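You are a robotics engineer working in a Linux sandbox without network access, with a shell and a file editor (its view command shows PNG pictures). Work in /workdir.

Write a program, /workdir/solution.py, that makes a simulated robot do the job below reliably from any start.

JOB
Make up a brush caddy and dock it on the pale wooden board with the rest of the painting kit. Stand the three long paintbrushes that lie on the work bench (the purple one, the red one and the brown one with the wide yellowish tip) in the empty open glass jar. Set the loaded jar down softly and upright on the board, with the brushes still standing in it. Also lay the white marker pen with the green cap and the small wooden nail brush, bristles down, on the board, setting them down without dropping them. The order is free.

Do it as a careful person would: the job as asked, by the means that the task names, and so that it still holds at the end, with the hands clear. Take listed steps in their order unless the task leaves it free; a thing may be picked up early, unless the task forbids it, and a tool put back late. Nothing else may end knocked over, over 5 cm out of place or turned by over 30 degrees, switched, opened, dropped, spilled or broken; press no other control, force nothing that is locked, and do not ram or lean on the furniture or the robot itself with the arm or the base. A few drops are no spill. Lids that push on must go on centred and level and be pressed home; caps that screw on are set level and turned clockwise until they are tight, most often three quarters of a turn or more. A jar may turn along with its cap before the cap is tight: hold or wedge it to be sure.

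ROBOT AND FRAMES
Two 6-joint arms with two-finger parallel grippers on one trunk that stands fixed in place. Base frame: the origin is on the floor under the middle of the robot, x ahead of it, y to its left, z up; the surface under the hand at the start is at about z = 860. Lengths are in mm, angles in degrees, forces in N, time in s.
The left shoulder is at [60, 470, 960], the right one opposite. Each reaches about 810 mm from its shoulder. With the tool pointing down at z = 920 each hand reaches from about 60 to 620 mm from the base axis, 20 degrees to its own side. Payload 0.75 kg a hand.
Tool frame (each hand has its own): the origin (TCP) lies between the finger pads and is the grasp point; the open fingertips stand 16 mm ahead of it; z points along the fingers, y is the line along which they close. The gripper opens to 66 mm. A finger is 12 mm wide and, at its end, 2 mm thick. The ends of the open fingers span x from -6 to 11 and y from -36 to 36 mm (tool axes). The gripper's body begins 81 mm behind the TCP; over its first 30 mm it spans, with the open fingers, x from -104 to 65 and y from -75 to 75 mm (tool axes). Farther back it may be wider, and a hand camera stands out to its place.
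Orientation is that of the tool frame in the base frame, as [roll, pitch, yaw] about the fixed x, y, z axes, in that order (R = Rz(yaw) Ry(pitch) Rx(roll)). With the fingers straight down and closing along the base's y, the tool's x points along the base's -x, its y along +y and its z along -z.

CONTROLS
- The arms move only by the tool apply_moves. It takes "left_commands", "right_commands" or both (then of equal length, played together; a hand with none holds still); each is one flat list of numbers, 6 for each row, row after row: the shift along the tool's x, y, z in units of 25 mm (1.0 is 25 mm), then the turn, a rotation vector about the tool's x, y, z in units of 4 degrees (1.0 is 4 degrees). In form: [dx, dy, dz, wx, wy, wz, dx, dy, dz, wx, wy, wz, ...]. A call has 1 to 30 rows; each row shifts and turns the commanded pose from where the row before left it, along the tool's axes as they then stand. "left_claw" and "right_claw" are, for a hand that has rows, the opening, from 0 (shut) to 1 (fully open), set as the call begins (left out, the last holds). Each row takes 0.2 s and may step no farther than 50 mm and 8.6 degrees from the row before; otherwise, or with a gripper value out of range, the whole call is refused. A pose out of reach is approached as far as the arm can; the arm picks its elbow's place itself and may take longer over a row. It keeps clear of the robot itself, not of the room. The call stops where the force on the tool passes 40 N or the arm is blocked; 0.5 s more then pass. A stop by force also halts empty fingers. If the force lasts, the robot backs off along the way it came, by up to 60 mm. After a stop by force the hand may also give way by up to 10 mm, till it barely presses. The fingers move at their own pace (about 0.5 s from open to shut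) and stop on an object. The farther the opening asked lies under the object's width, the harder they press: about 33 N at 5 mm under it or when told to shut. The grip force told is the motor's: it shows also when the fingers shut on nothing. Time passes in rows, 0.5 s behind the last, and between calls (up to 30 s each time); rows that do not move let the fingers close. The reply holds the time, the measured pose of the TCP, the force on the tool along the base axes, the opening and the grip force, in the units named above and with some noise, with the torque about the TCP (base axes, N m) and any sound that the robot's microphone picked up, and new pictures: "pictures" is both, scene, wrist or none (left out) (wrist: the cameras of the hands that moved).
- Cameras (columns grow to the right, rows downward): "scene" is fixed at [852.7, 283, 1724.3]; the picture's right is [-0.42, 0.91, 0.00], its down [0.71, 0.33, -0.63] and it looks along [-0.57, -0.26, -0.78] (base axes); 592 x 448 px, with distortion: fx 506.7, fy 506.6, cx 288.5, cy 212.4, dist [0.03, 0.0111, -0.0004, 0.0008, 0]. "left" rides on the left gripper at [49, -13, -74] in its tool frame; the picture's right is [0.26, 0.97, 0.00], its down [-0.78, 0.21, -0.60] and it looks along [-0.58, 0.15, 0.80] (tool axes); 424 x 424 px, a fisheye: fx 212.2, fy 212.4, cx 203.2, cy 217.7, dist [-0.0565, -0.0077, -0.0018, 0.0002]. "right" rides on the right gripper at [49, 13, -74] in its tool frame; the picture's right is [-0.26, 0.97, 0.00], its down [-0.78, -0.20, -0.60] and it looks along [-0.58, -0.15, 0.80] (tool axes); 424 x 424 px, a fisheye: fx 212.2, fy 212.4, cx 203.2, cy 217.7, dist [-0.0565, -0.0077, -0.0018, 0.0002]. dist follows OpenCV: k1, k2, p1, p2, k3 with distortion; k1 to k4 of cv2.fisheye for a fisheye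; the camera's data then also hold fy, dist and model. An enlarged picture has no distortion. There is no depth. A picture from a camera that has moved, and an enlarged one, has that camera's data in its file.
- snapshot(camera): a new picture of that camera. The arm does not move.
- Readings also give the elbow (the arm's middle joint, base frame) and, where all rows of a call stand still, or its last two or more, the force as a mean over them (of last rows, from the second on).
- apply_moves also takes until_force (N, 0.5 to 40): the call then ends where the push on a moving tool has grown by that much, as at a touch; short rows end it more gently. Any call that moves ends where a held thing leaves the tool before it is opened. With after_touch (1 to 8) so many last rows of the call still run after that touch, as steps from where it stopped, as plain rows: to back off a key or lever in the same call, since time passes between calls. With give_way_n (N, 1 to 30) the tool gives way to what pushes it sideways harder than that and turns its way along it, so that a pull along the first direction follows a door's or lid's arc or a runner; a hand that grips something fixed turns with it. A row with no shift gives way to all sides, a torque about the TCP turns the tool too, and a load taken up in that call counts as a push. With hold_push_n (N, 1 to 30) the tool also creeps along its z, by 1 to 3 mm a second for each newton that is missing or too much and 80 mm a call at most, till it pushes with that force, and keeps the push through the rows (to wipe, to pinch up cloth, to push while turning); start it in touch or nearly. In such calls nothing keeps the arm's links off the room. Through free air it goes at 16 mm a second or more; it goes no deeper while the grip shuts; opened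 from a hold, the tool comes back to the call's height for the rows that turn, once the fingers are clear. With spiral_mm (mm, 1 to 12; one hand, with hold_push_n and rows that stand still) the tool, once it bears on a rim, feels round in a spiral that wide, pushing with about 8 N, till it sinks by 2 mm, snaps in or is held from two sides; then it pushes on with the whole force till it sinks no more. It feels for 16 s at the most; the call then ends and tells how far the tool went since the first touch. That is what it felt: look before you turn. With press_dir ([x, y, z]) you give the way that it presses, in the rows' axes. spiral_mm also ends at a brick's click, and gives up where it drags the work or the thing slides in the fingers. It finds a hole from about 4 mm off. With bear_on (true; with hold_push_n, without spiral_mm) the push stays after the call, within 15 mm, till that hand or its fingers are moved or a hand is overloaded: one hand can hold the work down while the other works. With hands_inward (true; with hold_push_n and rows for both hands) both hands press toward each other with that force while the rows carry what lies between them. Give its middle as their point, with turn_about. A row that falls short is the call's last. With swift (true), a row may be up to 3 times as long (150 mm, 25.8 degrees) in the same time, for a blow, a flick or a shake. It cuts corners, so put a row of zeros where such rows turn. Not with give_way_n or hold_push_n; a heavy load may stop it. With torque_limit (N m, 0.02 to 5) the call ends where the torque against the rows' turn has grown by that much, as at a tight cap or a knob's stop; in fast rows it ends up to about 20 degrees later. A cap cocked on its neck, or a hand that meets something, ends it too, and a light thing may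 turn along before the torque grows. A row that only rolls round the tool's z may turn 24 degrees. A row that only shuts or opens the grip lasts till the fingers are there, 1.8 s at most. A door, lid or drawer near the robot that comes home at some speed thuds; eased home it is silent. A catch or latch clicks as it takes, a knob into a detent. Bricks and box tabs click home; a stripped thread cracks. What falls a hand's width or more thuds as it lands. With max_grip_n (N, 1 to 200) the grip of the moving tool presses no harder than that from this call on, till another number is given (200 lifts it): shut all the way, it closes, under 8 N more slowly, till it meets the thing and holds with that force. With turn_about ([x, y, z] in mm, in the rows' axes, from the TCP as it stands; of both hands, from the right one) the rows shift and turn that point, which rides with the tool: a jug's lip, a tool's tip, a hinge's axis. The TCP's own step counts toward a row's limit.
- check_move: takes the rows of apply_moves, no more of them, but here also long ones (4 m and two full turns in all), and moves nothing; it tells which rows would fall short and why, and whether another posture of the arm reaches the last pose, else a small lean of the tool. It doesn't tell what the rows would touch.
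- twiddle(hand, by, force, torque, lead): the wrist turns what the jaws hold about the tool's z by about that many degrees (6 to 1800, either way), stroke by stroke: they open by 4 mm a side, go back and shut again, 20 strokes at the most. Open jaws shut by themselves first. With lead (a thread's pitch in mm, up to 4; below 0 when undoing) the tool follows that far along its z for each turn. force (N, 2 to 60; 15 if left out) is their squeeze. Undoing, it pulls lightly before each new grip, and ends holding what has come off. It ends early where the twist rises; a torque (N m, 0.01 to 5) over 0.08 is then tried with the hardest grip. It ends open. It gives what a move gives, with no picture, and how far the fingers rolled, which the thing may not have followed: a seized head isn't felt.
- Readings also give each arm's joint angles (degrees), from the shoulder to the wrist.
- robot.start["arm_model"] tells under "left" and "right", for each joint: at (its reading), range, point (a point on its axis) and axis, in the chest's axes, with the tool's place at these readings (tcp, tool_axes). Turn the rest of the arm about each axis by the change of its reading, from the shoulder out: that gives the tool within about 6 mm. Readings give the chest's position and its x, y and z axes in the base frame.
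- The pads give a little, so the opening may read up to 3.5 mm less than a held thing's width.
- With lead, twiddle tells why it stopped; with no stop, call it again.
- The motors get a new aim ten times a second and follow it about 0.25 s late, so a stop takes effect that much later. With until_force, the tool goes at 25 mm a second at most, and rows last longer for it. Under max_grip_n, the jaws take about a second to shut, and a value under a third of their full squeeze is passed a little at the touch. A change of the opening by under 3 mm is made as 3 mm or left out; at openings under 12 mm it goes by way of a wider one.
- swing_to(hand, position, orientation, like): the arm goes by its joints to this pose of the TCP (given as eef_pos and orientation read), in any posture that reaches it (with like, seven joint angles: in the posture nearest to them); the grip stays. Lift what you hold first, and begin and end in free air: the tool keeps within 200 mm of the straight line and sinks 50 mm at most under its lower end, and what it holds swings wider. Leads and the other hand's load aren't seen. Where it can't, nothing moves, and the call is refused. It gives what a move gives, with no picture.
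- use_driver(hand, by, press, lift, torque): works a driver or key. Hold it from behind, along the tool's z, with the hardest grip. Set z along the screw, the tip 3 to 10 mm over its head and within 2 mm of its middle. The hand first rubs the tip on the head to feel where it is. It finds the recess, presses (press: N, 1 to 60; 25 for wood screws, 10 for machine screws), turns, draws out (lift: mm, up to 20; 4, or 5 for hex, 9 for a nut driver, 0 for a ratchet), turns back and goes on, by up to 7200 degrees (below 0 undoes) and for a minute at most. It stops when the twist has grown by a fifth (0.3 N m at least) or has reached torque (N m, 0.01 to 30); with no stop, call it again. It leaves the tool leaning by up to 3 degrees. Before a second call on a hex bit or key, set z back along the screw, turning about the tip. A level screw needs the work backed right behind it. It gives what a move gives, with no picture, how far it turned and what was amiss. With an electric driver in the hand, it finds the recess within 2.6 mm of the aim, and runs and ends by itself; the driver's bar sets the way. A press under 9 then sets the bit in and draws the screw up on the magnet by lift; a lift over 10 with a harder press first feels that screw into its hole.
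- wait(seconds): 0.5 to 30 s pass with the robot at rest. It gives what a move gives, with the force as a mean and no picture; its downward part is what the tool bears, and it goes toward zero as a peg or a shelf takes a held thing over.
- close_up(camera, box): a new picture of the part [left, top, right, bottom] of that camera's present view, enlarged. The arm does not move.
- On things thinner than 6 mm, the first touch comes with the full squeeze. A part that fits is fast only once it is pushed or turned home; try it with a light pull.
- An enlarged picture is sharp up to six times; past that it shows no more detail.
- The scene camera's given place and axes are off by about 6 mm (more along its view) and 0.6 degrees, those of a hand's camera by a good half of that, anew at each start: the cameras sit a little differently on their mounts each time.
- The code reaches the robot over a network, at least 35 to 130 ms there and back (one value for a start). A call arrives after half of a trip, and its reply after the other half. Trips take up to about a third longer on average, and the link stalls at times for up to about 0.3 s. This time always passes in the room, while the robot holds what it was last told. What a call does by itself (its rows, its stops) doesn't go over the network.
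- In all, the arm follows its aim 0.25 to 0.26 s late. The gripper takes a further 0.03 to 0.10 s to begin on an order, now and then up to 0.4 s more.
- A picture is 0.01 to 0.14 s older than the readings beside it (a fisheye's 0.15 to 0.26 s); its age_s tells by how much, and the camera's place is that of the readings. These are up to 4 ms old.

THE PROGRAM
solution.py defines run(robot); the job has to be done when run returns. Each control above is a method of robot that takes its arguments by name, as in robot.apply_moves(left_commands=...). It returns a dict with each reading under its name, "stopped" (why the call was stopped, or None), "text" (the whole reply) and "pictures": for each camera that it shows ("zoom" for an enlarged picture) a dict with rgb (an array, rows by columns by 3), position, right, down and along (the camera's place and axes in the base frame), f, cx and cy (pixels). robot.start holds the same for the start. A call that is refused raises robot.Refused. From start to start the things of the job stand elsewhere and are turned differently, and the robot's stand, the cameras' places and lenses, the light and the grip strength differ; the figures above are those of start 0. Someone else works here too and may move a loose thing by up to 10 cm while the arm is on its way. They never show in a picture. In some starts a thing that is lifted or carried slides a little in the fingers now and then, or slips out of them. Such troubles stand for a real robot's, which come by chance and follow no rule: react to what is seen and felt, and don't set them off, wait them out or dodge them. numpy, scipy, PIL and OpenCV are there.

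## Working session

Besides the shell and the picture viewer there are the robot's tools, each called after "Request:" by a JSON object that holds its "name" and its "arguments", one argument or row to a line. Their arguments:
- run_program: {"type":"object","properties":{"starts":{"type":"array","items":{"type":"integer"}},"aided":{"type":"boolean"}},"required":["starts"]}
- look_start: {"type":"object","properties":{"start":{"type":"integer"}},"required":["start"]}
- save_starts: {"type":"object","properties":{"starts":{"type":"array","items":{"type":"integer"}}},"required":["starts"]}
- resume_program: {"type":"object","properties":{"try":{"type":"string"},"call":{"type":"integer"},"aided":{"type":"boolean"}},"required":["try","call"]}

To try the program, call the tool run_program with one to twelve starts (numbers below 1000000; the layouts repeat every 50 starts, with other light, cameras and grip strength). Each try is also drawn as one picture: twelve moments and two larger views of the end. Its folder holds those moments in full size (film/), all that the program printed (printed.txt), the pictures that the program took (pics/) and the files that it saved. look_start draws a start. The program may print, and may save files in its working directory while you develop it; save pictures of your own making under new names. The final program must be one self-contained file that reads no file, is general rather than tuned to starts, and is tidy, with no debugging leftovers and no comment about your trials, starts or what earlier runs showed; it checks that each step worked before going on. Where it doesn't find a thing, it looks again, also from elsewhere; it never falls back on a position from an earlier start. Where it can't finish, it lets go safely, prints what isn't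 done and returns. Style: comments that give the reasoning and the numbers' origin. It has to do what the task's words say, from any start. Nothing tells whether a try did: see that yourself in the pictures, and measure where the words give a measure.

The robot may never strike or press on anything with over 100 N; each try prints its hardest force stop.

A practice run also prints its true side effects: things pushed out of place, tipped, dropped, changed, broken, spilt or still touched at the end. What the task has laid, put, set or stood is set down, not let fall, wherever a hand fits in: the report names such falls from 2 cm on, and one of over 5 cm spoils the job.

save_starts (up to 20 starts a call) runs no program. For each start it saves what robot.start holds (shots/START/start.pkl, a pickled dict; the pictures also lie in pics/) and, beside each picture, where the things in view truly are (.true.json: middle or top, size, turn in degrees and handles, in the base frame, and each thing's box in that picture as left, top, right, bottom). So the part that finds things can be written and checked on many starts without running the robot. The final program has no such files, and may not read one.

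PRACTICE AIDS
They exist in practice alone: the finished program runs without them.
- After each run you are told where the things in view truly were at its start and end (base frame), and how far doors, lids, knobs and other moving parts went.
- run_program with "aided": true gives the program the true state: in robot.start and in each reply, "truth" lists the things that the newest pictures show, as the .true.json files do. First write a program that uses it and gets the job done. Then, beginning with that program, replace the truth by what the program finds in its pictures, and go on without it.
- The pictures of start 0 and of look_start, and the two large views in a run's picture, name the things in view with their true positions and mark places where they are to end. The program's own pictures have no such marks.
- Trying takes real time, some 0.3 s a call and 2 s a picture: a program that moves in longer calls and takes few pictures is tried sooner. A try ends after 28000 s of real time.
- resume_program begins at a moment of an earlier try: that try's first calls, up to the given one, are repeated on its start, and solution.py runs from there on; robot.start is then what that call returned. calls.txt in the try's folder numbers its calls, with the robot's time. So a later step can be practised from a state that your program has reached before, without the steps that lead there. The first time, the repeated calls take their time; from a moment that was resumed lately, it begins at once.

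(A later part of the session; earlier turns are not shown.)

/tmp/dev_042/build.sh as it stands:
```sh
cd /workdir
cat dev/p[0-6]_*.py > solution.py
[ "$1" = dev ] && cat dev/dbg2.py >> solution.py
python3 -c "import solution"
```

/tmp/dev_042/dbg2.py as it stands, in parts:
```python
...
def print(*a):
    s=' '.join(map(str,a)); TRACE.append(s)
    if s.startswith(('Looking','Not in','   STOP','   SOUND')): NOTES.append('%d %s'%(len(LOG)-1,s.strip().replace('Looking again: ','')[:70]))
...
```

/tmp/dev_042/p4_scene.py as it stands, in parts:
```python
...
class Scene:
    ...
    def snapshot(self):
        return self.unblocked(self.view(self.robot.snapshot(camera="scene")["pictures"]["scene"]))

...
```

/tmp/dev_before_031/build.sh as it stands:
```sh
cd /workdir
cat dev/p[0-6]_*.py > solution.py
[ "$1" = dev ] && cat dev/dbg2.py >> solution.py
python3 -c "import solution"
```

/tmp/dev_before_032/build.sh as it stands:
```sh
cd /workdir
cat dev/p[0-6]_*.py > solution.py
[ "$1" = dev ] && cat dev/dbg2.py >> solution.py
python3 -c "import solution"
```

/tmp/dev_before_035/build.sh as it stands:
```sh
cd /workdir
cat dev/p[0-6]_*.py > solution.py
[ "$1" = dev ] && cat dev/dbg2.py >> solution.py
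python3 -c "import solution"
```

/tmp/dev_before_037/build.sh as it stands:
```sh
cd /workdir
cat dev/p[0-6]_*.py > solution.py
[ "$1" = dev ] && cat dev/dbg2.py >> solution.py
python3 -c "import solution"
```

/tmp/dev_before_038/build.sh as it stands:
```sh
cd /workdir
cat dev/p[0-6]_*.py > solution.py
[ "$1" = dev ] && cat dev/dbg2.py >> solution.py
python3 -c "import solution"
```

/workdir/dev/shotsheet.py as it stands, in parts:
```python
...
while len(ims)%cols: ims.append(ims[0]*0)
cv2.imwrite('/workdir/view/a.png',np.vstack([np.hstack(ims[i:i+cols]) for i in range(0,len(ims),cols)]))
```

```bash
cd /workdir; sh dev/build.sh; cmp solution.py /tmp/solution_042.py && echo same; ls runs/042_start48/pics | grep -v json | tr '\n' ' '; echo; sed -n 264,402p runs/042_start48/calls.txt | awk '{printf "%s:%s:%s ",$1,$2,substr($4,1,5)}'; cat runs/042_start48/pics/$(ls runs/042_start48/pics | grep json | sed -n 60p)
```

```text
same
000_left.png 000_right.png 000_scene.png 004_zoom.png 006_zoom.png 009_zoom.png 011_zoom.png 014_scene.png 015_zoom.png 016_zoom.png 017_zoom.png 018_zoom.png 019_zoom.png 021_zoom.png 022_zoom.png 023_left.png 025_left.png 026_left.png 027_left.png 041_scene.png 042_zoom.png 050_zoom.png 055_scene.png 056_zoom.png 057_right.png 059_right.png 070_scene.png 071_right.png 078_right.png 085_scene.png 086_zoom.png 087_zoom.png 088_left.png 089_left.png 091_left.png 094_scene.png 095_zoom.png 096_zoom.png 097_right.png 098_right.png 100_right.png 107_scene.png 114_zoom.png 119_zoom.png 122_zoom.png 129_scene.png 132_left.png 133_zoom.png 134_left.png 136_left.png 137_left.png 138_left.png 139_left.png 140_left.png 149_scene.png 150_zoom.png 156_zoom.png 162_scene.png 163_zoom.png 164_zoom.png 165_zoom.png 166_zoom.png 167_zoom.png 168_left.png 169_left.png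 170_left.png 179_scene.png 190_zoom.png 196_zoom.png 198_zoom.png 205_scene.png 206_zoom.png 209_left.png 210_left.png 219_scene.png 228_zoom.png 248_scene.png 249_zoom.png 250_zoom.png 253_left.png 254_left.png 263_scene.png 271_zoom.png 292_scene.png 293_zoom.png 294_zoom.png 295_zoom.png 298_left.png 299_left.png 307_scene.png 315_zoom.png 332_scene.png 333_zoom.png 334_zoom.png 337_left.png 338_left.png 347_scene.png 356_zoom.png 374_scene.png 375_zoom.png 376_zoom.png 378_left.png 379_left.png 387_scene.png 395_zoom.png 400_zoom.png 403_zoom.png 411_scene.png 413_left.png 414_zoom.png 415_left.png 416_left.png 417_left.png 418_left.png 427_scene.png 428_zoom.png 433_zoom.png 438_scene.png 439_zoom.png 440_zoom.png 
264:471.8:apply 265:473.0:apply 266:475.4:apply 267:477.0:apply 268:479.4:apply 269:481.1:apply 270:482.5:apply 271:483.3:apply 272:483.4:snaps 273:485.7:apply 274:488.0:apply 275:494.6:apply 276:496.6:apply 277:498.2:apply 278:499.5:apply 279:501.9:apply 280:502.0:close 281:503.1:apply 282:505.3:apply 283:506.7:apply 284:513.4:apply 285:515.6:apply 286:516.4:apply 287:518.6:apply 288:519.7:apply 289:520.7:apply 290:523.1:apply 291:525.5:apply 292:527.8:apply 293:530.0:apply 294:531.5:apply 295:535.1:apply 296:535.2:snaps 297:535.3:close 298:538.7:close 299:540.0:apply 300:543.8:apply 301:545.6:apply 302:547.6:apply 303:548.8:apply 304:551.2:apply 305:553.6:apply 306:555.3:apply 307:557.7:apply 308:559.3:apply 309:560.8:apply 310:561.6:apply 311:561.7:snaps 312:563.9:apply 313:564.7:apply 314:566.7:apply 315:573.4:apply 316:576.3:apply 317:577.7:apply 318:579.0:apply 319:581.5:apply 320:581.6:close 321:582.7:apply 322:585.0:apply 323:586.4:apply 324:593.0:apply 325:595.6:apply 326:596.5:apply 327:598.7:apply 328:599.7:apply 329:600.6:apply 330:601.6:apply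 331:604.0:apply 332:606.4:apply 333:608.5:apply 334:610.3:apply 335:611.8:apply 336:615.6:apply 337:615.7:snaps 338:615.9:close 339:619.2:close 340:623.4:apply 341:624.7:apply 342:626.5:apply 343:627.7:apply 344:630.1:apply 345:631.8:apply 346:634.2:apply 347:635.8:apply 348:637.2:apply 349:638.1:apply 350:638.2:snaps 351:640.5:apply 352:642.3:apply 353:649.0:apply 354:651.5:apply 355:652.9:apply 356:654.2:apply 357:656.6:apply 358:656.8:close 359:657.9:apply 360:660.1:apply 361:662.2:apply 362:663.2:apply 363:663.3:close 364:665.0:apply 365:665.8:apply 366:666.0:close 367:667.8:apply 368:669.8:apply 369:671.9:apply 370:673.5:apply 371:680.4:apply 372:681.8:apply 373:681.9:snaps 374:689.2:apply 375:690.5:apply 376:690.6:close 377:694.3:apply 378:695.3:apply 379:696.4:apply 380:698.3:apply 381:700.1:apply 382:701.0:apply 383:702.6:apply 384:703.8:apply 385:704.6:apply 386:705.9:apply 387:706.7:apply 388:707.8:apply 389:707.9:snaps 390:708.0:close 391:708.9:apply 392:710.0:apply 393:712.4:apply 394:714.8:apply 395:714.9:close 396:716.6:apply 397:718.5:apply 398:719.6:apply 399:723.7:apply 400:723.8:snaps 401:723.9:close 402:724.1:close {"position": [718.3, -677.4, 1473.5], "right": [0.7867, 0.6174, 0.0], "down": [0.3762, -0.4793, -0.7929], "along": [-0.4895, 0.6238, -0.6093], "f": 2297.6, "cx": 47.5, "cy": 184.4, "age_s": 0.084}
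```

```bash
cd /workdir; cat > /tmp/sheet.py <<'E'
import cv2,sys,numpy as np
d=sys.argv[1]; cols=int(sys.argv[2]); ims=[]
for n in sys.argv[3:]:
    im=cv2.imread(f'{d}/pics/{n}.png'); im=cv2.resize(im,(int(im.shape[1]*424/im.shape[0]),424),interpolation=cv2.INTER_AREA)
    cv2.putText(im,n,(3,15),0,0.55,(0,255,255),1); ims.append(im)
w=max(i.shape[1] for i in ims); ims=[np.pad(i,((0,0),(0,w-i.shape[1]),(0,0))) for i in ims]
while len(ims)%cols: ims.append(ims[0]*0)
cv2.imwrite('/workdir/view/a.png',np.vstack([np.hstack(ims[i:i+cols]) for i in range(0,len(ims),cols)]))
E
python /tmp/sheet.py runs/042_start48 3 206_zoom 210_left 219_scene 228_zoom 249_zoom 254_left 271_zoom 315_zoom 356_zoom 376_zoom 379_left 395_zoom
```

```text
(no output)
```

View /workdir/view/a.png

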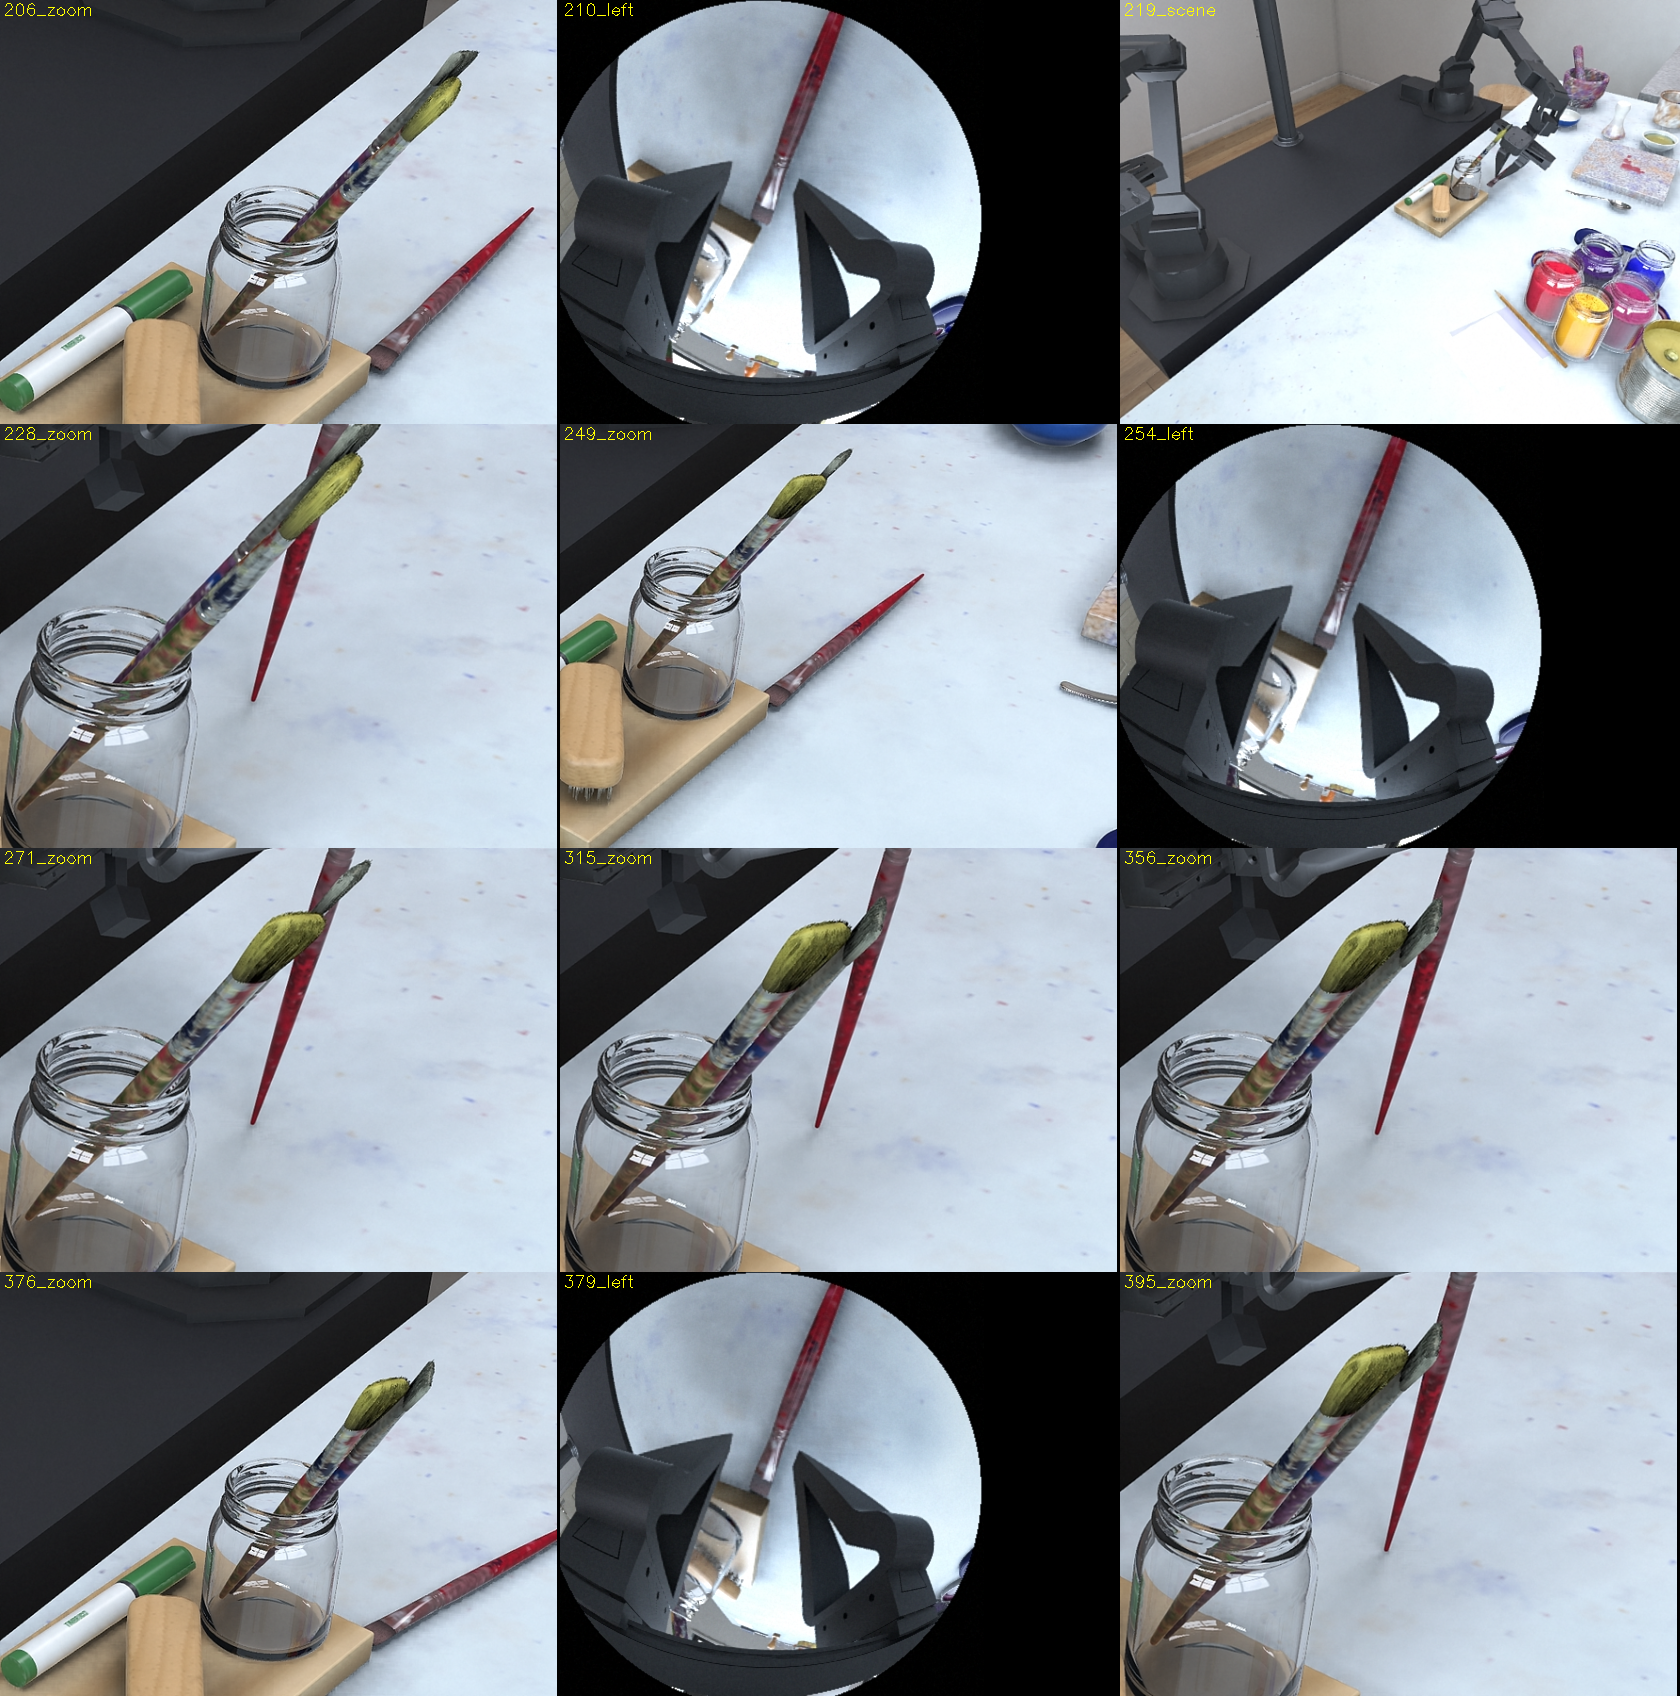

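```bash
cd /workdir; cat > solution.py <<'E'
def run(robot):
    s = robot.start
    print(s["text"][:900])
    r = robot.snapshot(camera="scene")
    for t in r.get("truth") or []:
        if any(k in t["name"] for k in ("brush", "open empty", "birch")):
            print({k: t[k] for k in t if k in ("name", "centre", "yaw", "tilt", "foot_top_z")})
E
```

```text
(no output)
```

Request:
{"name": "resume_program", "arguments": {
  "try": "042_start48",
  "call": 194,
  "aided": true
}}

```text
start 48: the program ran to its end; ended at 340 s after 1 calls; force stops 0; side effects: brush red is still touched; picture: runs/044_start48/film.png
truly, at the start (base frame, mm): purple flat brush middle [440.0, 220.0, 865.0], turned -90.0 degrees; open empty jar middle [459.0, 59.0, 903.0], turned 23.0 degrees; red flat brush middle [374.0, 261.0, 865.0], turned -89.0 degrees; wide bristle brush middle [446.0, -305.0, 865.0], turned 72.0 degrees; birch painting panel middle [331.0, -9.0, 869.0], turned -94.0 degrees; marker pen middle [274.0, 311.0, 869.0], turned 98.0 degrees; nail brush middle [338.0, -294.0, 877.0], turned -98.0 degrees; red-stained jar lid middle [597.0, -37.0, 865.0], turned 90.0 degrees; red pigment jar middle [632.0, -133.0, 917.0], turned -90.0 degrees
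truly, at the end (base frame, mm): purple flat brush middle [377.0, 56.0, 974.0], turned 17.0 degrees; open empty jar middle [358.0, 42.0, 921.0], turned 23.0 degrees; red flat brush middle [367.0, 181.0, 969.0], turned -25.0 degrees; wide bristle brush middle [379.0, 45.0, 970.0], turned 13.0 degrees; birch painting panel middle [331.0, -9.0, 869.0], turned -94.0 degrees; marker pen middle [290.0, -8.0, 887.0], turned 85.0 degrees; nail brush middle [348.0, -43.0, 895.0], turned 124.0 degrees; pigment spoon middle [600.0, 225.0, 867.0], turned 5.0 degrees; navy jar lid middle [634.0, 81.0, 865.0], turned -90.0 degrees; red-stained jar lid middle [597.0, -37.0, 865.0], turned 90.0 degrees; granite grinding slab middle [615.0, 385.0, 870.0], turned -87.0 degrees; batch stamp middle [480.0, -720.0, 899.0], turned -90.0 degrees; violet-stained jar lid middle [671.0, 18.0, 865.0], turned 90.0 degrees; weighing dish middle [400.0, 540.0, 875.0], turned -90.0 degrees; blue-stained jar lid middle [705.0, 74.0, 865.0], turned 90.0 degrees; violet pigment jar middle [670.0, -58.0, 917.0], turned -90.0 degrees
truly, parts that move: right hot plate heat dial turns from 210 (shut) to 0 (open) degrees: 210 at the start, 210 to 210 on the way, 210 at the end
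t: 340.3
left_eef_pos: [361.2, 190.3, 1026.4]
left_orientation: [1.3, 79.8, 1.2]
left_force: [-3.6, 9.2, 5.3]
left_moment: [0.1, 0.47, -0.13]
left_finger_gap: 9.8
left_grasp_force: 33.5
left_joint angles: [69.4, 13.5, 0.0, 131.9, -112.8, 87.0, 147.6]
left_elbow: [104.9, 350.0, 1238.1]
right_eef_pos: [175.1, -564.1, 1063.6]
right_orientation: [176.9, 0.6, -180.0]
right_force: [-0.7, -0.3, 0.5]
right_moment: [0.03, -0.01, -0.01]
right_finger_gap: 23.7
right_grasp_force: 0.0
right_joint angles: [-42.9, -39.3, 0.0, 122.9, 2.6, 98.1, -42.6]
right_elbow: [-45.0, -372.0, 1230.2]
left joints allow a turn about the tool's z of: [320.0, -20.0]
chest position: [0.1, 0.0, 960.1]
chest axes: [[1.0, 0.0, 0.0], [0.0, 1.0, 0.0], [0.0, 0.0, 1.0]]
{'name': 'purple flat brush', 'centre': [377.0, 56.0, 974.0], 'yaw': 17.0, 'tilt': 64, 'foot_top_z': [880.0, 1068.0]}
{'name': 'open empty jar', 'centre': [358.0, 42.0, 921.0], 'yaw': 23.0, 'tilt': 0, 'foot_top_z': [878.0, 964.0]}
{'name': 'red flat brush', 'centre': [367.0, 181.0, 969.0], 'yaw': -25.0, 'tilt': 84, 'foot_top_z': [872.0, 1066.0]}
{'name': 'wide bristle brush', 'centre': [379.0, 45.0, 970.0], 'yaw': 13.0, 'tilt': 60, 'foot_top_z': [881.0, 1059.0]}
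{'name': 'birch painting panel', 'centre': [331.0, -9.0, 869.0], 'yaw': -94.0, 'tilt': 0, 'foot_top_z': [860.0, 878.0]}
{'name': 'nail brush', 'centre': [348.0, -43.0, 895.0], 'yaw': 124.0, 'tilt': 0, 'foot_top_z': [878.0, 912.0]}
```

Request:
{"name": "resume_program", "arguments": {
  "try": "042_start48",
  "call": 196,
  "aided": true
}}

```text
start 48: the program ran to its end; ended at 344 s after 1 calls; force stops 0; side effects: brush red is still touched; picture: runs/045_start48/film.png
truly, at the start (base frame, mm): purple flat brush middle [440.0, 220.0, 865.0], turned -90.0 degrees; open empty jar middle [459.0, 59.0, 903.0], turned 23.0 degrees; red flat brush middle [374.0, 261.0, 865.0], turned -89.0 degrees; wide bristle brush middle [446.0, -305.0, 865.0], turned 72.0 degrees; birch painting panel middle [331.0, -9.0, 869.0], turned -94.0 degrees; marker pen middle [274.0, 311.0, 869.0], turned 98.0 degrees; nail brush middle [338.0, -294.0, 877.0], turned -98.0 degrees; red-stained jar lid middle [597.0, -37.0, 865.0], turned 90.0 degrees; red pigment jar middle [632.0, -133.0, 917.0], turned -90.0 degrees
truly, at the end (base frame, mm): purple flat brush middle [377.0, 56.0, 974.0], turned 17.0 degrees; open empty jar middle [358.0, 42.0, 921.0], turned 23.0 degrees; red flat brush middle [364.0, 183.0, 956.0], turned -24.0 degrees; wide bristle brush middle [379.0, 45.0, 970.0], turned 13.0 degrees; birch painting panel middle [331.0, -9.0, 869.0], turned -94.0 degrees; marker pen middle [290.0, -8.0, 887.0], turned 85.0 degrees; nail brush middle [348.0, -43.0, 895.0], turned 124.0 degrees; pigment spoon middle [600.0, 225.0, 867.0], turned 5.0 degrees; navy jar lid middle [634.0, 81.0, 865.0], turned -90.0 degrees; red-stained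 jar lid middle [597.0, -37.0, 865.0], turned 90.0 degrees; granite grinding slab middle [615.0, 385.0, 870.0], turned -87.0 degrees; batch stamp middle [480.0, -720.0, 899.0], turned -90.0 degrees; violet-stained jar lid middle [671.0, 18.0, 865.0], turned 90.0 degrees; weighing dish middle [400.0, 540.0, 875.0], turned -90.0 degrees; blue-stained jar lid middle [705.0, 74.0, 865.0], turned 90.0 degrees; violet pigment jar middle [670.0, -58.0, 917.0], turned -90.0 degrees
t: 343.9
left_eef_pos: [358.5, 191.8, 1012.9]
left_orientation: [-0.5, 78.8, -0.6]
left_force: [2.4, -2.4, 10.1]
left_mean force: [2.8, -2.35, 10.36]
left_moment: [0.07, -0.09, 0.1]
left_finger_gap: 9.8
left_grasp_force: 33.3
left_joint angles: [69.7, 16.3, 0.0, 132.6, -113.1, 89.4, 151.1]
left_elbow: [109.2, 337.1, 1230.9]
right_eef_pos: [174.9, -564.1, 1063.7]
right_orientation: [176.9, 0.6, -180.0]
right_force: [0.5, -0.2, 0.0]
right_mean force: [-0.1, 0.15, -0.04]
right_moment: [0.03, -0.01, -0.01]
right_finger_gap: 23.7
right_grasp_force: 0.1
right_joint angles: [-42.9, -39.3, 0.0, 122.9, 2.6, 98.1, -42.6]
right_elbow: [-44.9, -372.2, 1230.0]
left joints allow a turn about the tool's z of: [320.0, -20.0]
chest position: [0.0, -0.1, 960.1]
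chest axes: [[1.0, 0.0, 0.0001], [0.0, 1.0, 0.0001], [-0.0001, -0.0001, 1.0]]
{'name': 'purple flat brush', 'centre': [377.0, 56.0, 974.0], 'yaw': 17.0, 'tilt': 64, 'foot_top_z': [880.0, 1068.0]}
{'name': 'open empty jar', 'centre': [358.0, 42.0, 921.0], 'yaw': 23.0, 'tilt': 0, 'foot_top_z': [878.0, 964.0]}
{'name': 'red flat brush', 'centre': [364.0, 183.0, 956.0], 'yaw': -24.0, 'tilt': 84, 'foot_top_z': [859.0, 1053.0]}
{'name': 'wide bristle brush', 'centre': [379.0, 45.0, 970.0], 'yaw': 13.0, 'tilt': 60, 'foot_top_z': [881.0, 1059.0]}
{'name': 'birch painting panel', 'centre': [331.0, -9.0, 869.0], 'yaw': -94.0, 'tilt': 0, 'foot_top_z': [860.0, 878.0]}
{'name': 'nail brush', 'centre': [348.0, -43.0, 895.0], 'yaw': 124.0, 'tilt': 0, 'foot_top_z': [878.0, 912.0]}
```

Request:
{"name": "resume_program", "arguments": {
  "try": "042_start48",
  "call": 187,
  "aided": true
}}

```text
start 48: the program ran to its end; ended at 325 s after 1 calls; force stops 0; side effects: brush red is still touched; brush wide is still touched; picture: runs/046_start48/film.png
truly, at the start (base frame, mm): purple flat brush middle [440.0, 220.0, 865.0], turned -90.0 degrees; open empty jar middle [459.0, 59.0, 903.0], turned 23.0 degrees; red flat brush middle [374.0, 261.0, 865.0], turned -89.0 degrees; wide bristle brush middle [446.0, -305.0, 865.0], turned 72.0 degrees; birch painting panel middle [331.0, -9.0, 869.0], turned -94.0 degrees; marker pen middle [274.0, 311.0, 869.0], turned 98.0 degrees; nail brush middle [338.0, -294.0, 877.0], turned -98.0 degrees; red-stained jar lid middle [597.0, -37.0, 865.0], turned 90.0 degrees; red pigment jar middle [632.0, -133.0, 917.0], turned -90.0 degrees
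truly, at the end (base frame, mm): purple flat brush middle [378.0, 55.0, 974.0], turned 15.0 degrees; open empty jar middle [358.0, 42.0, 921.0], turned 23.0 degrees; red flat brush middle [403.0, 184.0, 891.0], turned -95.0 degrees; wide bristle brush middle [378.0, 43.0, 971.0], turned 10.0 degrees; birch painting panel middle [331.0, -9.0, 869.0], turned -94.0 degrees; marker pen middle [290.0, -8.0, 887.0], turned 85.0 degrees; nail brush middle [348.0, -43.0, 895.0], turned 124.0 degrees; navy jar lid middle [634.0, 81.0, 865.0], turned -90.0 degrees; pigment spoon middle [600.0, 225.0, 867.0], turned 5.0 degrees; red-stained jar lid middle [597.0, -37.0, 865.0], turned 90.0 degrees; violet-stained jar lid middle [671.0, 18.0, 865.0], turned 90.0 degrees; blue-stained jar lid middle [705.0, 74.0, 865.0], turned 90.0 degrees; violet pigment jar middle [670.0, -58.0, 917.0], turned -90.0 degrees; granite grinding slab middle [615.0, 385.0, 870.0], turned -87.0 degrees; red pigment jar middle [632.0, -133.0, 917.0], turned -90.0 degrees; blue pigment jar middle [742.0, 22.0, 903.0], turned -90.0 degrees
truly, parts that move: right hot plate heat dial turns from 210 (shut) to 0 (open) degrees: 210 at the start, 210 to 210 on the way, 210 at the end
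t: 324.4
left_eef_pos: [403.1, 125.7, 905.9]
left_orientation: [-159.4, 13.6, 94.4]
left_force: [0.7, 0.0, -8.2]
left_moment: [-0.26, -0.32, 0.17]
left_finger_gap: 9.8
left_grasp_force: 33.5
left_joint angles: [35.7, 34.3, 0.0, 72.6, 23.5, 81.9, -57.6]
left_elbow: [236.9, 343.0, 1174.1]
right_eef_pos: [175.1, -564.1, 1063.6]
right_orientation: [176.9, 0.6, -180.0]
right_force: [-0.7, -0.2, 0.5]
right_moment: [0.03, -0.01, -0.01]
right_finger_gap: 23.7
right_grasp_force: 0.0
right_joint angles: [-42.9, -39.3, 0.0, 122.9, 2.6, 98.1, -42.6]
right_elbow: [-46.0, -372.0, 1230.2]
left joints allow a turn about the tool's z of: [110.0, -230.0]
chest position: [0.1, 0.0, 960.1]
chest axes: [[1.0, 0.0, 0.0], [0.0, 1.0, 0.0], [0.0, 0.0, 1.0]]
{'name': 'purple flat brush', 'centre': [378.0, 55.0, 974.0], 'yaw': 15.0, 'tilt': 63, 'foot_top_z': [880.0, 1067.0]}
{'name': 'open empty jar', 'centre': [358.0, 42.0, 921.0], 'yaw': 23.0, 'tilt': 0, 'foot_top_z': [878.0, 964.0]}
{'name': 'red flat brush', 'centre': [403.0, 184.0, 891.0], 'yaw': -95.0, 'tilt': 5, 'foot_top_z': [879.0, 904.0]}
{'name': 'wide bristle brush', 'centre': [378.0, 43.0, 970.0], 'yaw': 10.0, 'tilt': 61, 'foot_top_z': [881.0, 1060.0]}
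{'name': 'birch painting panel', 'centre': [331.0, -9.0, 869.0], 'yaw': -94.0, 'tilt': 0, 'foot_top_z': [860.0, 878.0]}
{'name': 'nail brush', 'centre': [348.0, -43.0, 895.0], 'yaw': 124.0, 'tilt': 0, 'foot_top_z': [878.0, 912.0]}
```

Request:
{"name": "resume_program", "arguments": {
  "try": "042_start48",
  "call": 253,
  "aided": true
}}

```text
start 48: the program ran to its end; ended at 453 s after 1 calls; force stops 2, the hardest at 40 N; side effects: none; picture: runs/047_start48/film.png
truly, at the start (base frame, mm): purple flat brush middle [440.0, 220.0, 865.0], turned -90.0 degrees; open empty jar middle [459.0, 59.0, 903.0], turned 23.0 degrees; red flat brush middle [374.0, 261.0, 865.0], turned -89.0 degrees; wide bristle brush middle [446.0, -305.0, 865.0], turned 72.0 degrees; birch painting panel middle [331.0, -9.0, 869.0], turned -94.0 degrees; marker pen middle [274.0, 311.0, 869.0], turned 98.0 degrees; nail brush middle [338.0, -294.0, 877.0], turned -98.0 degrees; red-stained jar lid middle [597.0, -37.0, 865.0], turned 90.0 degrees; red pigment jar middle [632.0, -133.0, 917.0], turned -90.0 degrees
truly, at the end (base frame, mm): purple flat brush middle [378.0, 42.0, 972.0], turned -9.0 degrees; open empty jar middle [354.0, 44.0, 921.0], turned 18.0 degrees; red flat brush middle [409.0, 180.0, 865.0], turned -98.0 degrees; wide bristle brush middle [371.0, 30.0, 971.0], turned -19.0 degrees; birch painting panel middle [331.0, -9.0, 869.0], turned -94.0 degrees; marker pen middle [289.0, -9.0, 887.0], turned 85.0 degrees; nail brush middle [348.0, -43.0, 895.0], turned 124.0 degrees; navy jar lid middle [634.0, 81.0, 865.0], turned -90.0 degrees; pigment spoon middle [600.0, 225.0, 867.0], turned 5.0 degrees; red-stained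 jar lid middle [597.0, -37.0, 865.0], turned 90.0 degrees; violet-stained jar lid middle [671.0, 18.0, 865.0], turned 90.0 degrees; blue-stained jar lid middle [705.0, 74.0, 865.0], turned 90.0 degrees; violet pigment jar middle [670.0, -58.0, 917.0], turned -90.0 degrees; granite grinding slab middle [615.0, 385.0, 870.0], turned -87.0 degrees; red pigment jar middle [632.0, -133.0, 917.0], turned -90.0 degrees; blue pigment jar middle [742.0, 22.0, 903.0], turned -90.0 degrees
t: 452.4
left_eef_pos: [405.7, 121.3, 884.4]
left_orientation: [-159.1, 14.3, 91.4]
left_force: [-4.0, 3.4, 2.0]
left_mean force: [-1.72, 1.75, 2.62]
left_moment: [-0.04, -0.04, 0.09]
left_finger_gap: 19.9
left_grasp_force: 0.1
left_joint angles: [35.9, 37.4, 0.0, 71.4, 23.8, 81.0, -61.2]
left_elbow: [246.2, 335.1, 1161.9]
right_eef_pos: [174.9, -564.1, 1063.6]
right_orientation: [176.9, 0.5, -179.9]
right_force: [0.7, -0.2, 0.0]
right_mean force: [0.0, 0.07, -0.04]
right_moment: [0.03, -0.01, 0.0]
right_finger_gap: 23.7
right_grasp_force: 0.1
right_joint angles: [-42.9, -39.3, 0.0, 122.9, 2.6, 98.1, -42.7]
right_elbow: [-44.9, -372.2, 1230.0]
left joints allow a turn about the tool's z of: [110.0, -230.0]
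chest position: [0.0, 0.0, 960.1]
chest axes: [[1.0, 0.0, 0.0001], [0.0, 1.0, 0.0], [-0.0001, 0.0, 1.0]]
stops so far: 2, the hardest at 40 N
{'name': 'purple flat brush', 'centre': [378.0, 42.0, 972.0], 'yaw': -9.0, 'tilt': 60, 'foot_top_z': [881.0, 1064.0]}
{'name': 'open empty jar', 'centre': [354.0, 44.0, 921.0], 'yaw': 18.0, 'tilt': 0, 'foot_top_z': [878.0, 964.0]}
{'name': 'red flat brush', 'centre': [409.0, 180.0, 865.0], 'yaw': -98.0, 'tilt': 0, 'foot_top_z': [860.0, 870.0]}
{'name': 'wide bristle brush', 'centre': [371.0, 30.0, 971.0], 'yaw': -19.0, 'tilt': 61, 'foot_top_z': [880.0, 1061.0]}
{'name': 'birch painting panel', 'centre': [331.0, -9.0, 869.0], 'yaw': -94.0, 'tilt': 0, 'foot_top_z': [860.0, 878.0]}
{'name': 'nail brush', 'centre': [348.0, -43.0, 895.0], 'yaw': 124.0, 'tilt': 0, 'foot_top_z': [878.0, 912.0]}
```

Request:
{"name": "resume_program", "arguments": {
  "try": "042_start48",
  "call": 254,
  "aided": true
}}

```text
start 48: the program ran to its end; ended at 455 s after 1 calls; force stops 0; side effects: none; picture: runs/048_start48/film.png
truly, at the start (base frame, mm): purple flat brush middle [440.0, 220.0, 865.0], turned -90.0 degrees; open empty jar middle [459.0, 59.0, 903.0], turned 23.0 degrees; red flat brush middle [374.0, 261.0, 865.0], turned -89.0 degrees; wide bristle brush middle [446.0, -305.0, 865.0], turned 72.0 degrees; birch painting panel middle [331.0, -9.0, 869.0], turned -94.0 degrees; marker pen middle [274.0, 311.0, 869.0], turned 98.0 degrees; nail brush middle [338.0, -294.0, 877.0], turned -98.0 degrees; red-stained jar lid middle [597.0, -37.0, 865.0], turned 90.0 degrees; red pigment jar middle [632.0, -133.0, 917.0], turned -90.0 degrees
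truly, at the end (base frame, mm): purple flat brush middle [378.0, 42.0, 972.0], turned -9.0 degrees; open empty jar middle [354.0, 44.0, 921.0], turned 18.0 degrees; red flat brush middle [409.0, 180.0, 865.0], turned -98.0 degrees; wide bristle brush middle [371.0, 30.0, 971.0], turned -19.0 degrees; birch painting panel middle [331.0, -9.0, 869.0], turned -94.0 degrees; marker pen middle [289.0, -9.0, 887.0], turned 85.0 degrees; nail brush middle [348.0, -43.0, 895.0], turned 124.0 degrees; navy jar lid middle [634.0, 81.0, 865.0], turned -90.0 degrees; pigment spoon middle [600.0, 225.0, 867.0], turned 5.0 degrees; red-stained jar lid middle [597.0, -37.0, 865.0], turned 90.0 degrees; violet-stained jar lid middle [671.0, 18.0, 865.0], turned 90.0 degrees; blue-stained jar lid middle [705.0, 74.0, 865.0], turned 90.0 degrees; violet pigment jar middle [670.0, -58.0, 917.0], turned -90.0 degrees; granite grinding slab middle [615.0, 385.0, 870.0], turned -87.0 degrees; recipe card middle [330.0, -780.0, 860.0], its own corners [[288.0, -719.0, 860.0], [297.0, -846.0, 860.0], [372.0, -841.0, 860.0], [363.0, -714.0, 860.0]], 100% lying open; blue pigment jar middle [742.0, 22.0, 903.0], turned -90.0 degrees
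t: 454.4
left_eef_pos: [427.8, 134.9, 934.4]
left_orientation: [-159.2, 13.8, 91.4]
left_force: [-0.3, -0.6, -7.5]
left_moment: [-0.26, -0.31, 0.15]
left_finger_gap: 20.5
left_grasp_force: 0.1
left_joint angles: [33.4, 37.1, 0.0, 62.1, 22.7, 91.0, -59.5]
left_elbow: [250.9, 344.0, 1163.1]
right_eef_pos: [175.1, -564.1, 1063.5]
right_orientation: [176.9, 0.5, -179.9]
right_force: [-0.6, -0.4, 0.5]
right_moment: [0.03, -0.01, 0.0]
right_finger_gap: 23.7
right_grasp_force: 0.0
right_joint angles: [-42.9, -39.3, 0.0, 122.9, 2.6, 98.1, -42.7]
right_elbow: [-45.0, -372.0, 1230.2]
left joints allow a turn about the tool's z of: [110.0, -230.0]
chest position: [0.1, 0.0, 960.1]
chest axes: [[1.0, 0.0, 0.0], [0.0, 1.0, 0.0], [0.0, 0.0, 1.0]]
stops so far: 2, the hardest at 40 N
{'name': 'purple flat brush', 'centre': [378.0, 42.0, 972.0], 'yaw': -9.0, 'tilt': 60, 'foot_top_z': [881.0, 1064.0]}
{'name': 'open empty jar', 'centre': [354.0, 44.0, 921.0], 'yaw': 18.0, 'tilt': 0, 'foot_top_z': [878.0, 964.0]}
{'name': 'red flat brush', 'centre': [409.0, 180.0, 865.0], 'yaw': -98.0, 'tilt': 0, 'foot_top_z': [860.0, 870.0]}
{'name': 'wide bristle brush', 'centre': [371.0, 30.0, 971.0], 'yaw': -19.0, 'tilt': 61, 'foot_top_z': [880.0, 1061.0]}
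{'name': 'birch painting panel', 'centre': [331.0, -9.0, 869.0], 'yaw': -94.0, 'tilt': 0, 'foot_top_z': [860.0, 878.0]}
{'name': 'nail brush', 'centre': [348.0, -43.0, 895.0], 'yaw': 124.0, 'tilt': 0, 'foot_top_z': [878.0, 912.0]}
```

Request:
{"name": "resume_program", "arguments": {
  "try": "042_start48",
  "call": 255,
  "aided": true
}}

```text
start 48: the program ran to its end; ended at 456 s after 1 calls; force stops 0; side effects: none; picture: runs/049_start48/film.png
truly, at the start (base frame, mm): purple flat brush middle [440.0, 220.0, 865.0], turned -90.0 degrees; open empty jar middle [459.0, 59.0, 903.0], turned 23.0 degrees; red flat brush middle [374.0, 261.0, 865.0], turned -89.0 degrees; wide bristle brush middle [446.0, -305.0, 865.0], turned 72.0 degrees; birch painting panel middle [331.0, -9.0, 869.0], turned -94.0 degrees; marker pen middle [274.0, 311.0, 869.0], turned 98.0 degrees; nail brush middle [338.0, -294.0, 877.0], turned -98.0 degrees; red-stained jar lid middle [597.0, -37.0, 865.0], turned 90.0 degrees; red pigment jar middle [632.0, -133.0, 917.0], turned -90.0 degrees
truly, at the end (base frame, mm): purple flat brush middle [378.0, 42.0, 972.0], turned -9.0 degrees; open empty jar middle [354.0, 44.0, 921.0], turned 18.0 degrees; red flat brush middle [409.0, 180.0, 865.0], turned -98.0 degrees; wide bristle brush middle [371.0, 30.0, 971.0], turned -19.0 degrees; birch painting panel middle [331.0, -9.0, 869.0], turned -94.0 degrees; marker pen middle [289.0, -9.0, 887.0], turned 85.0 degrees; nail brush middle [348.0, -43.0, 895.0], turned 124.0 degrees; navy jar lid middle [634.0, 81.0, 865.0], turned -90.0 degrees; pigment spoon middle [600.0, 225.0, 867.0], turned 5.0 degrees; red-stained jar lid middle [597.0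, -37.0, 865.0], turned 90.0 degrees; violet-stained jar lid middle [671.0, 18.0, 865.0], turned 90.0 degrees; blue-stained jar lid middle [705.0, 74.0, 865.0], turned 90.0 degrees; violet pigment jar middle [670.0, -58.0, 917.0], turned -90.0 degrees; granite grinding slab middle [615.0, 385.0, 870.0], turned -87.0 degrees; recipe card middle [330.0, -780.0, 860.0], its own corners [[288.0, -719.0, 860.0], [297.0, -846.0, 860.0], [372.0, -841.0, 860.0], [363.0, -714.0, 860.0]], 100% lying open; blue pigment jar middle [742.0, 22.0, 903.0], turned -90.0 degrees
t: 455.7
left_eef_pos: [429.5, 136.8, 973.9]
left_orientation: [-159.3, 13.7, 91.4]
left_force: [-0.3, -0.5, -7.4]
left_moment: [-0.14, -0.39, 0.13]
left_finger_gap: 20.5
left_grasp_force: 0.1
left_joint angles: [33.2, 36.1, 0.0, 56.2, 22.7, 97.4, -56.9]
left_elbow: [247.9, 347.0, 1167.1]
right_eef_pos: [175.1, -564.1, 1063.5]
right_orientation: [176.9, 0.5, -179.9]
right_force: [-0.6, -0.4, 0.5]
right_moment: [0.03, -0.01, 0.0]
right_finger_gap: 23.7
right_grasp_force: 0.0
right_joint angles: [-42.9, -39.3, 0.0, 122.9, 2.6, 98.1, -42.7]
right_elbow: [-45.0, -372.0, 1230.2]
left joints allow a turn about the tool's z of: [110.0, -230.0]
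chest position: [0.1, 0.0, 960.1]
chest axes: [[1.0, 0.0, 0.0], [0.0, 1.0, 0.0], [0.0, 0.0, 1.0]]
stops so far: 2, the hardest at 40 N
{'name': 'purple flat brush', 'centre': [378.0, 42.0, 972.0], 'yaw': -9.0, 'tilt': 60, 'foot_top_z': [881.0, 1064.0]}
{'name': 'open empty jar', 'centre': [354.0, 44.0, 921.0], 'yaw': 18.0, 'tilt': 0, 'foot_top_z': [878.0, 964.0]}
{'name': 'red flat brush', 'centre': [409.0, 180.0, 865.0], 'yaw': -98.0, 'tilt': 0, 'foot_top_z': [860.0, 870.0]}
{'name': 'wide bristle brush', 'centre': [371.0, 30.0, 971.0], 'yaw': -19.0, 'tilt': 61, 'foot_top_z': [880.0, 1061.0]}
{'name': 'birch painting panel', 'centre': [331.0, -9.0, 869.0], 'yaw': -94.0, 'tilt': 0, 'foot_top_z': [860.0, 878.0]}
{'name': 'nail brush', 'centre': [348.0, -43.0, 895.0], 'yaw': 124.0, 'tilt': 0, 'foot_top_z': [878.0, 912.0]}
```

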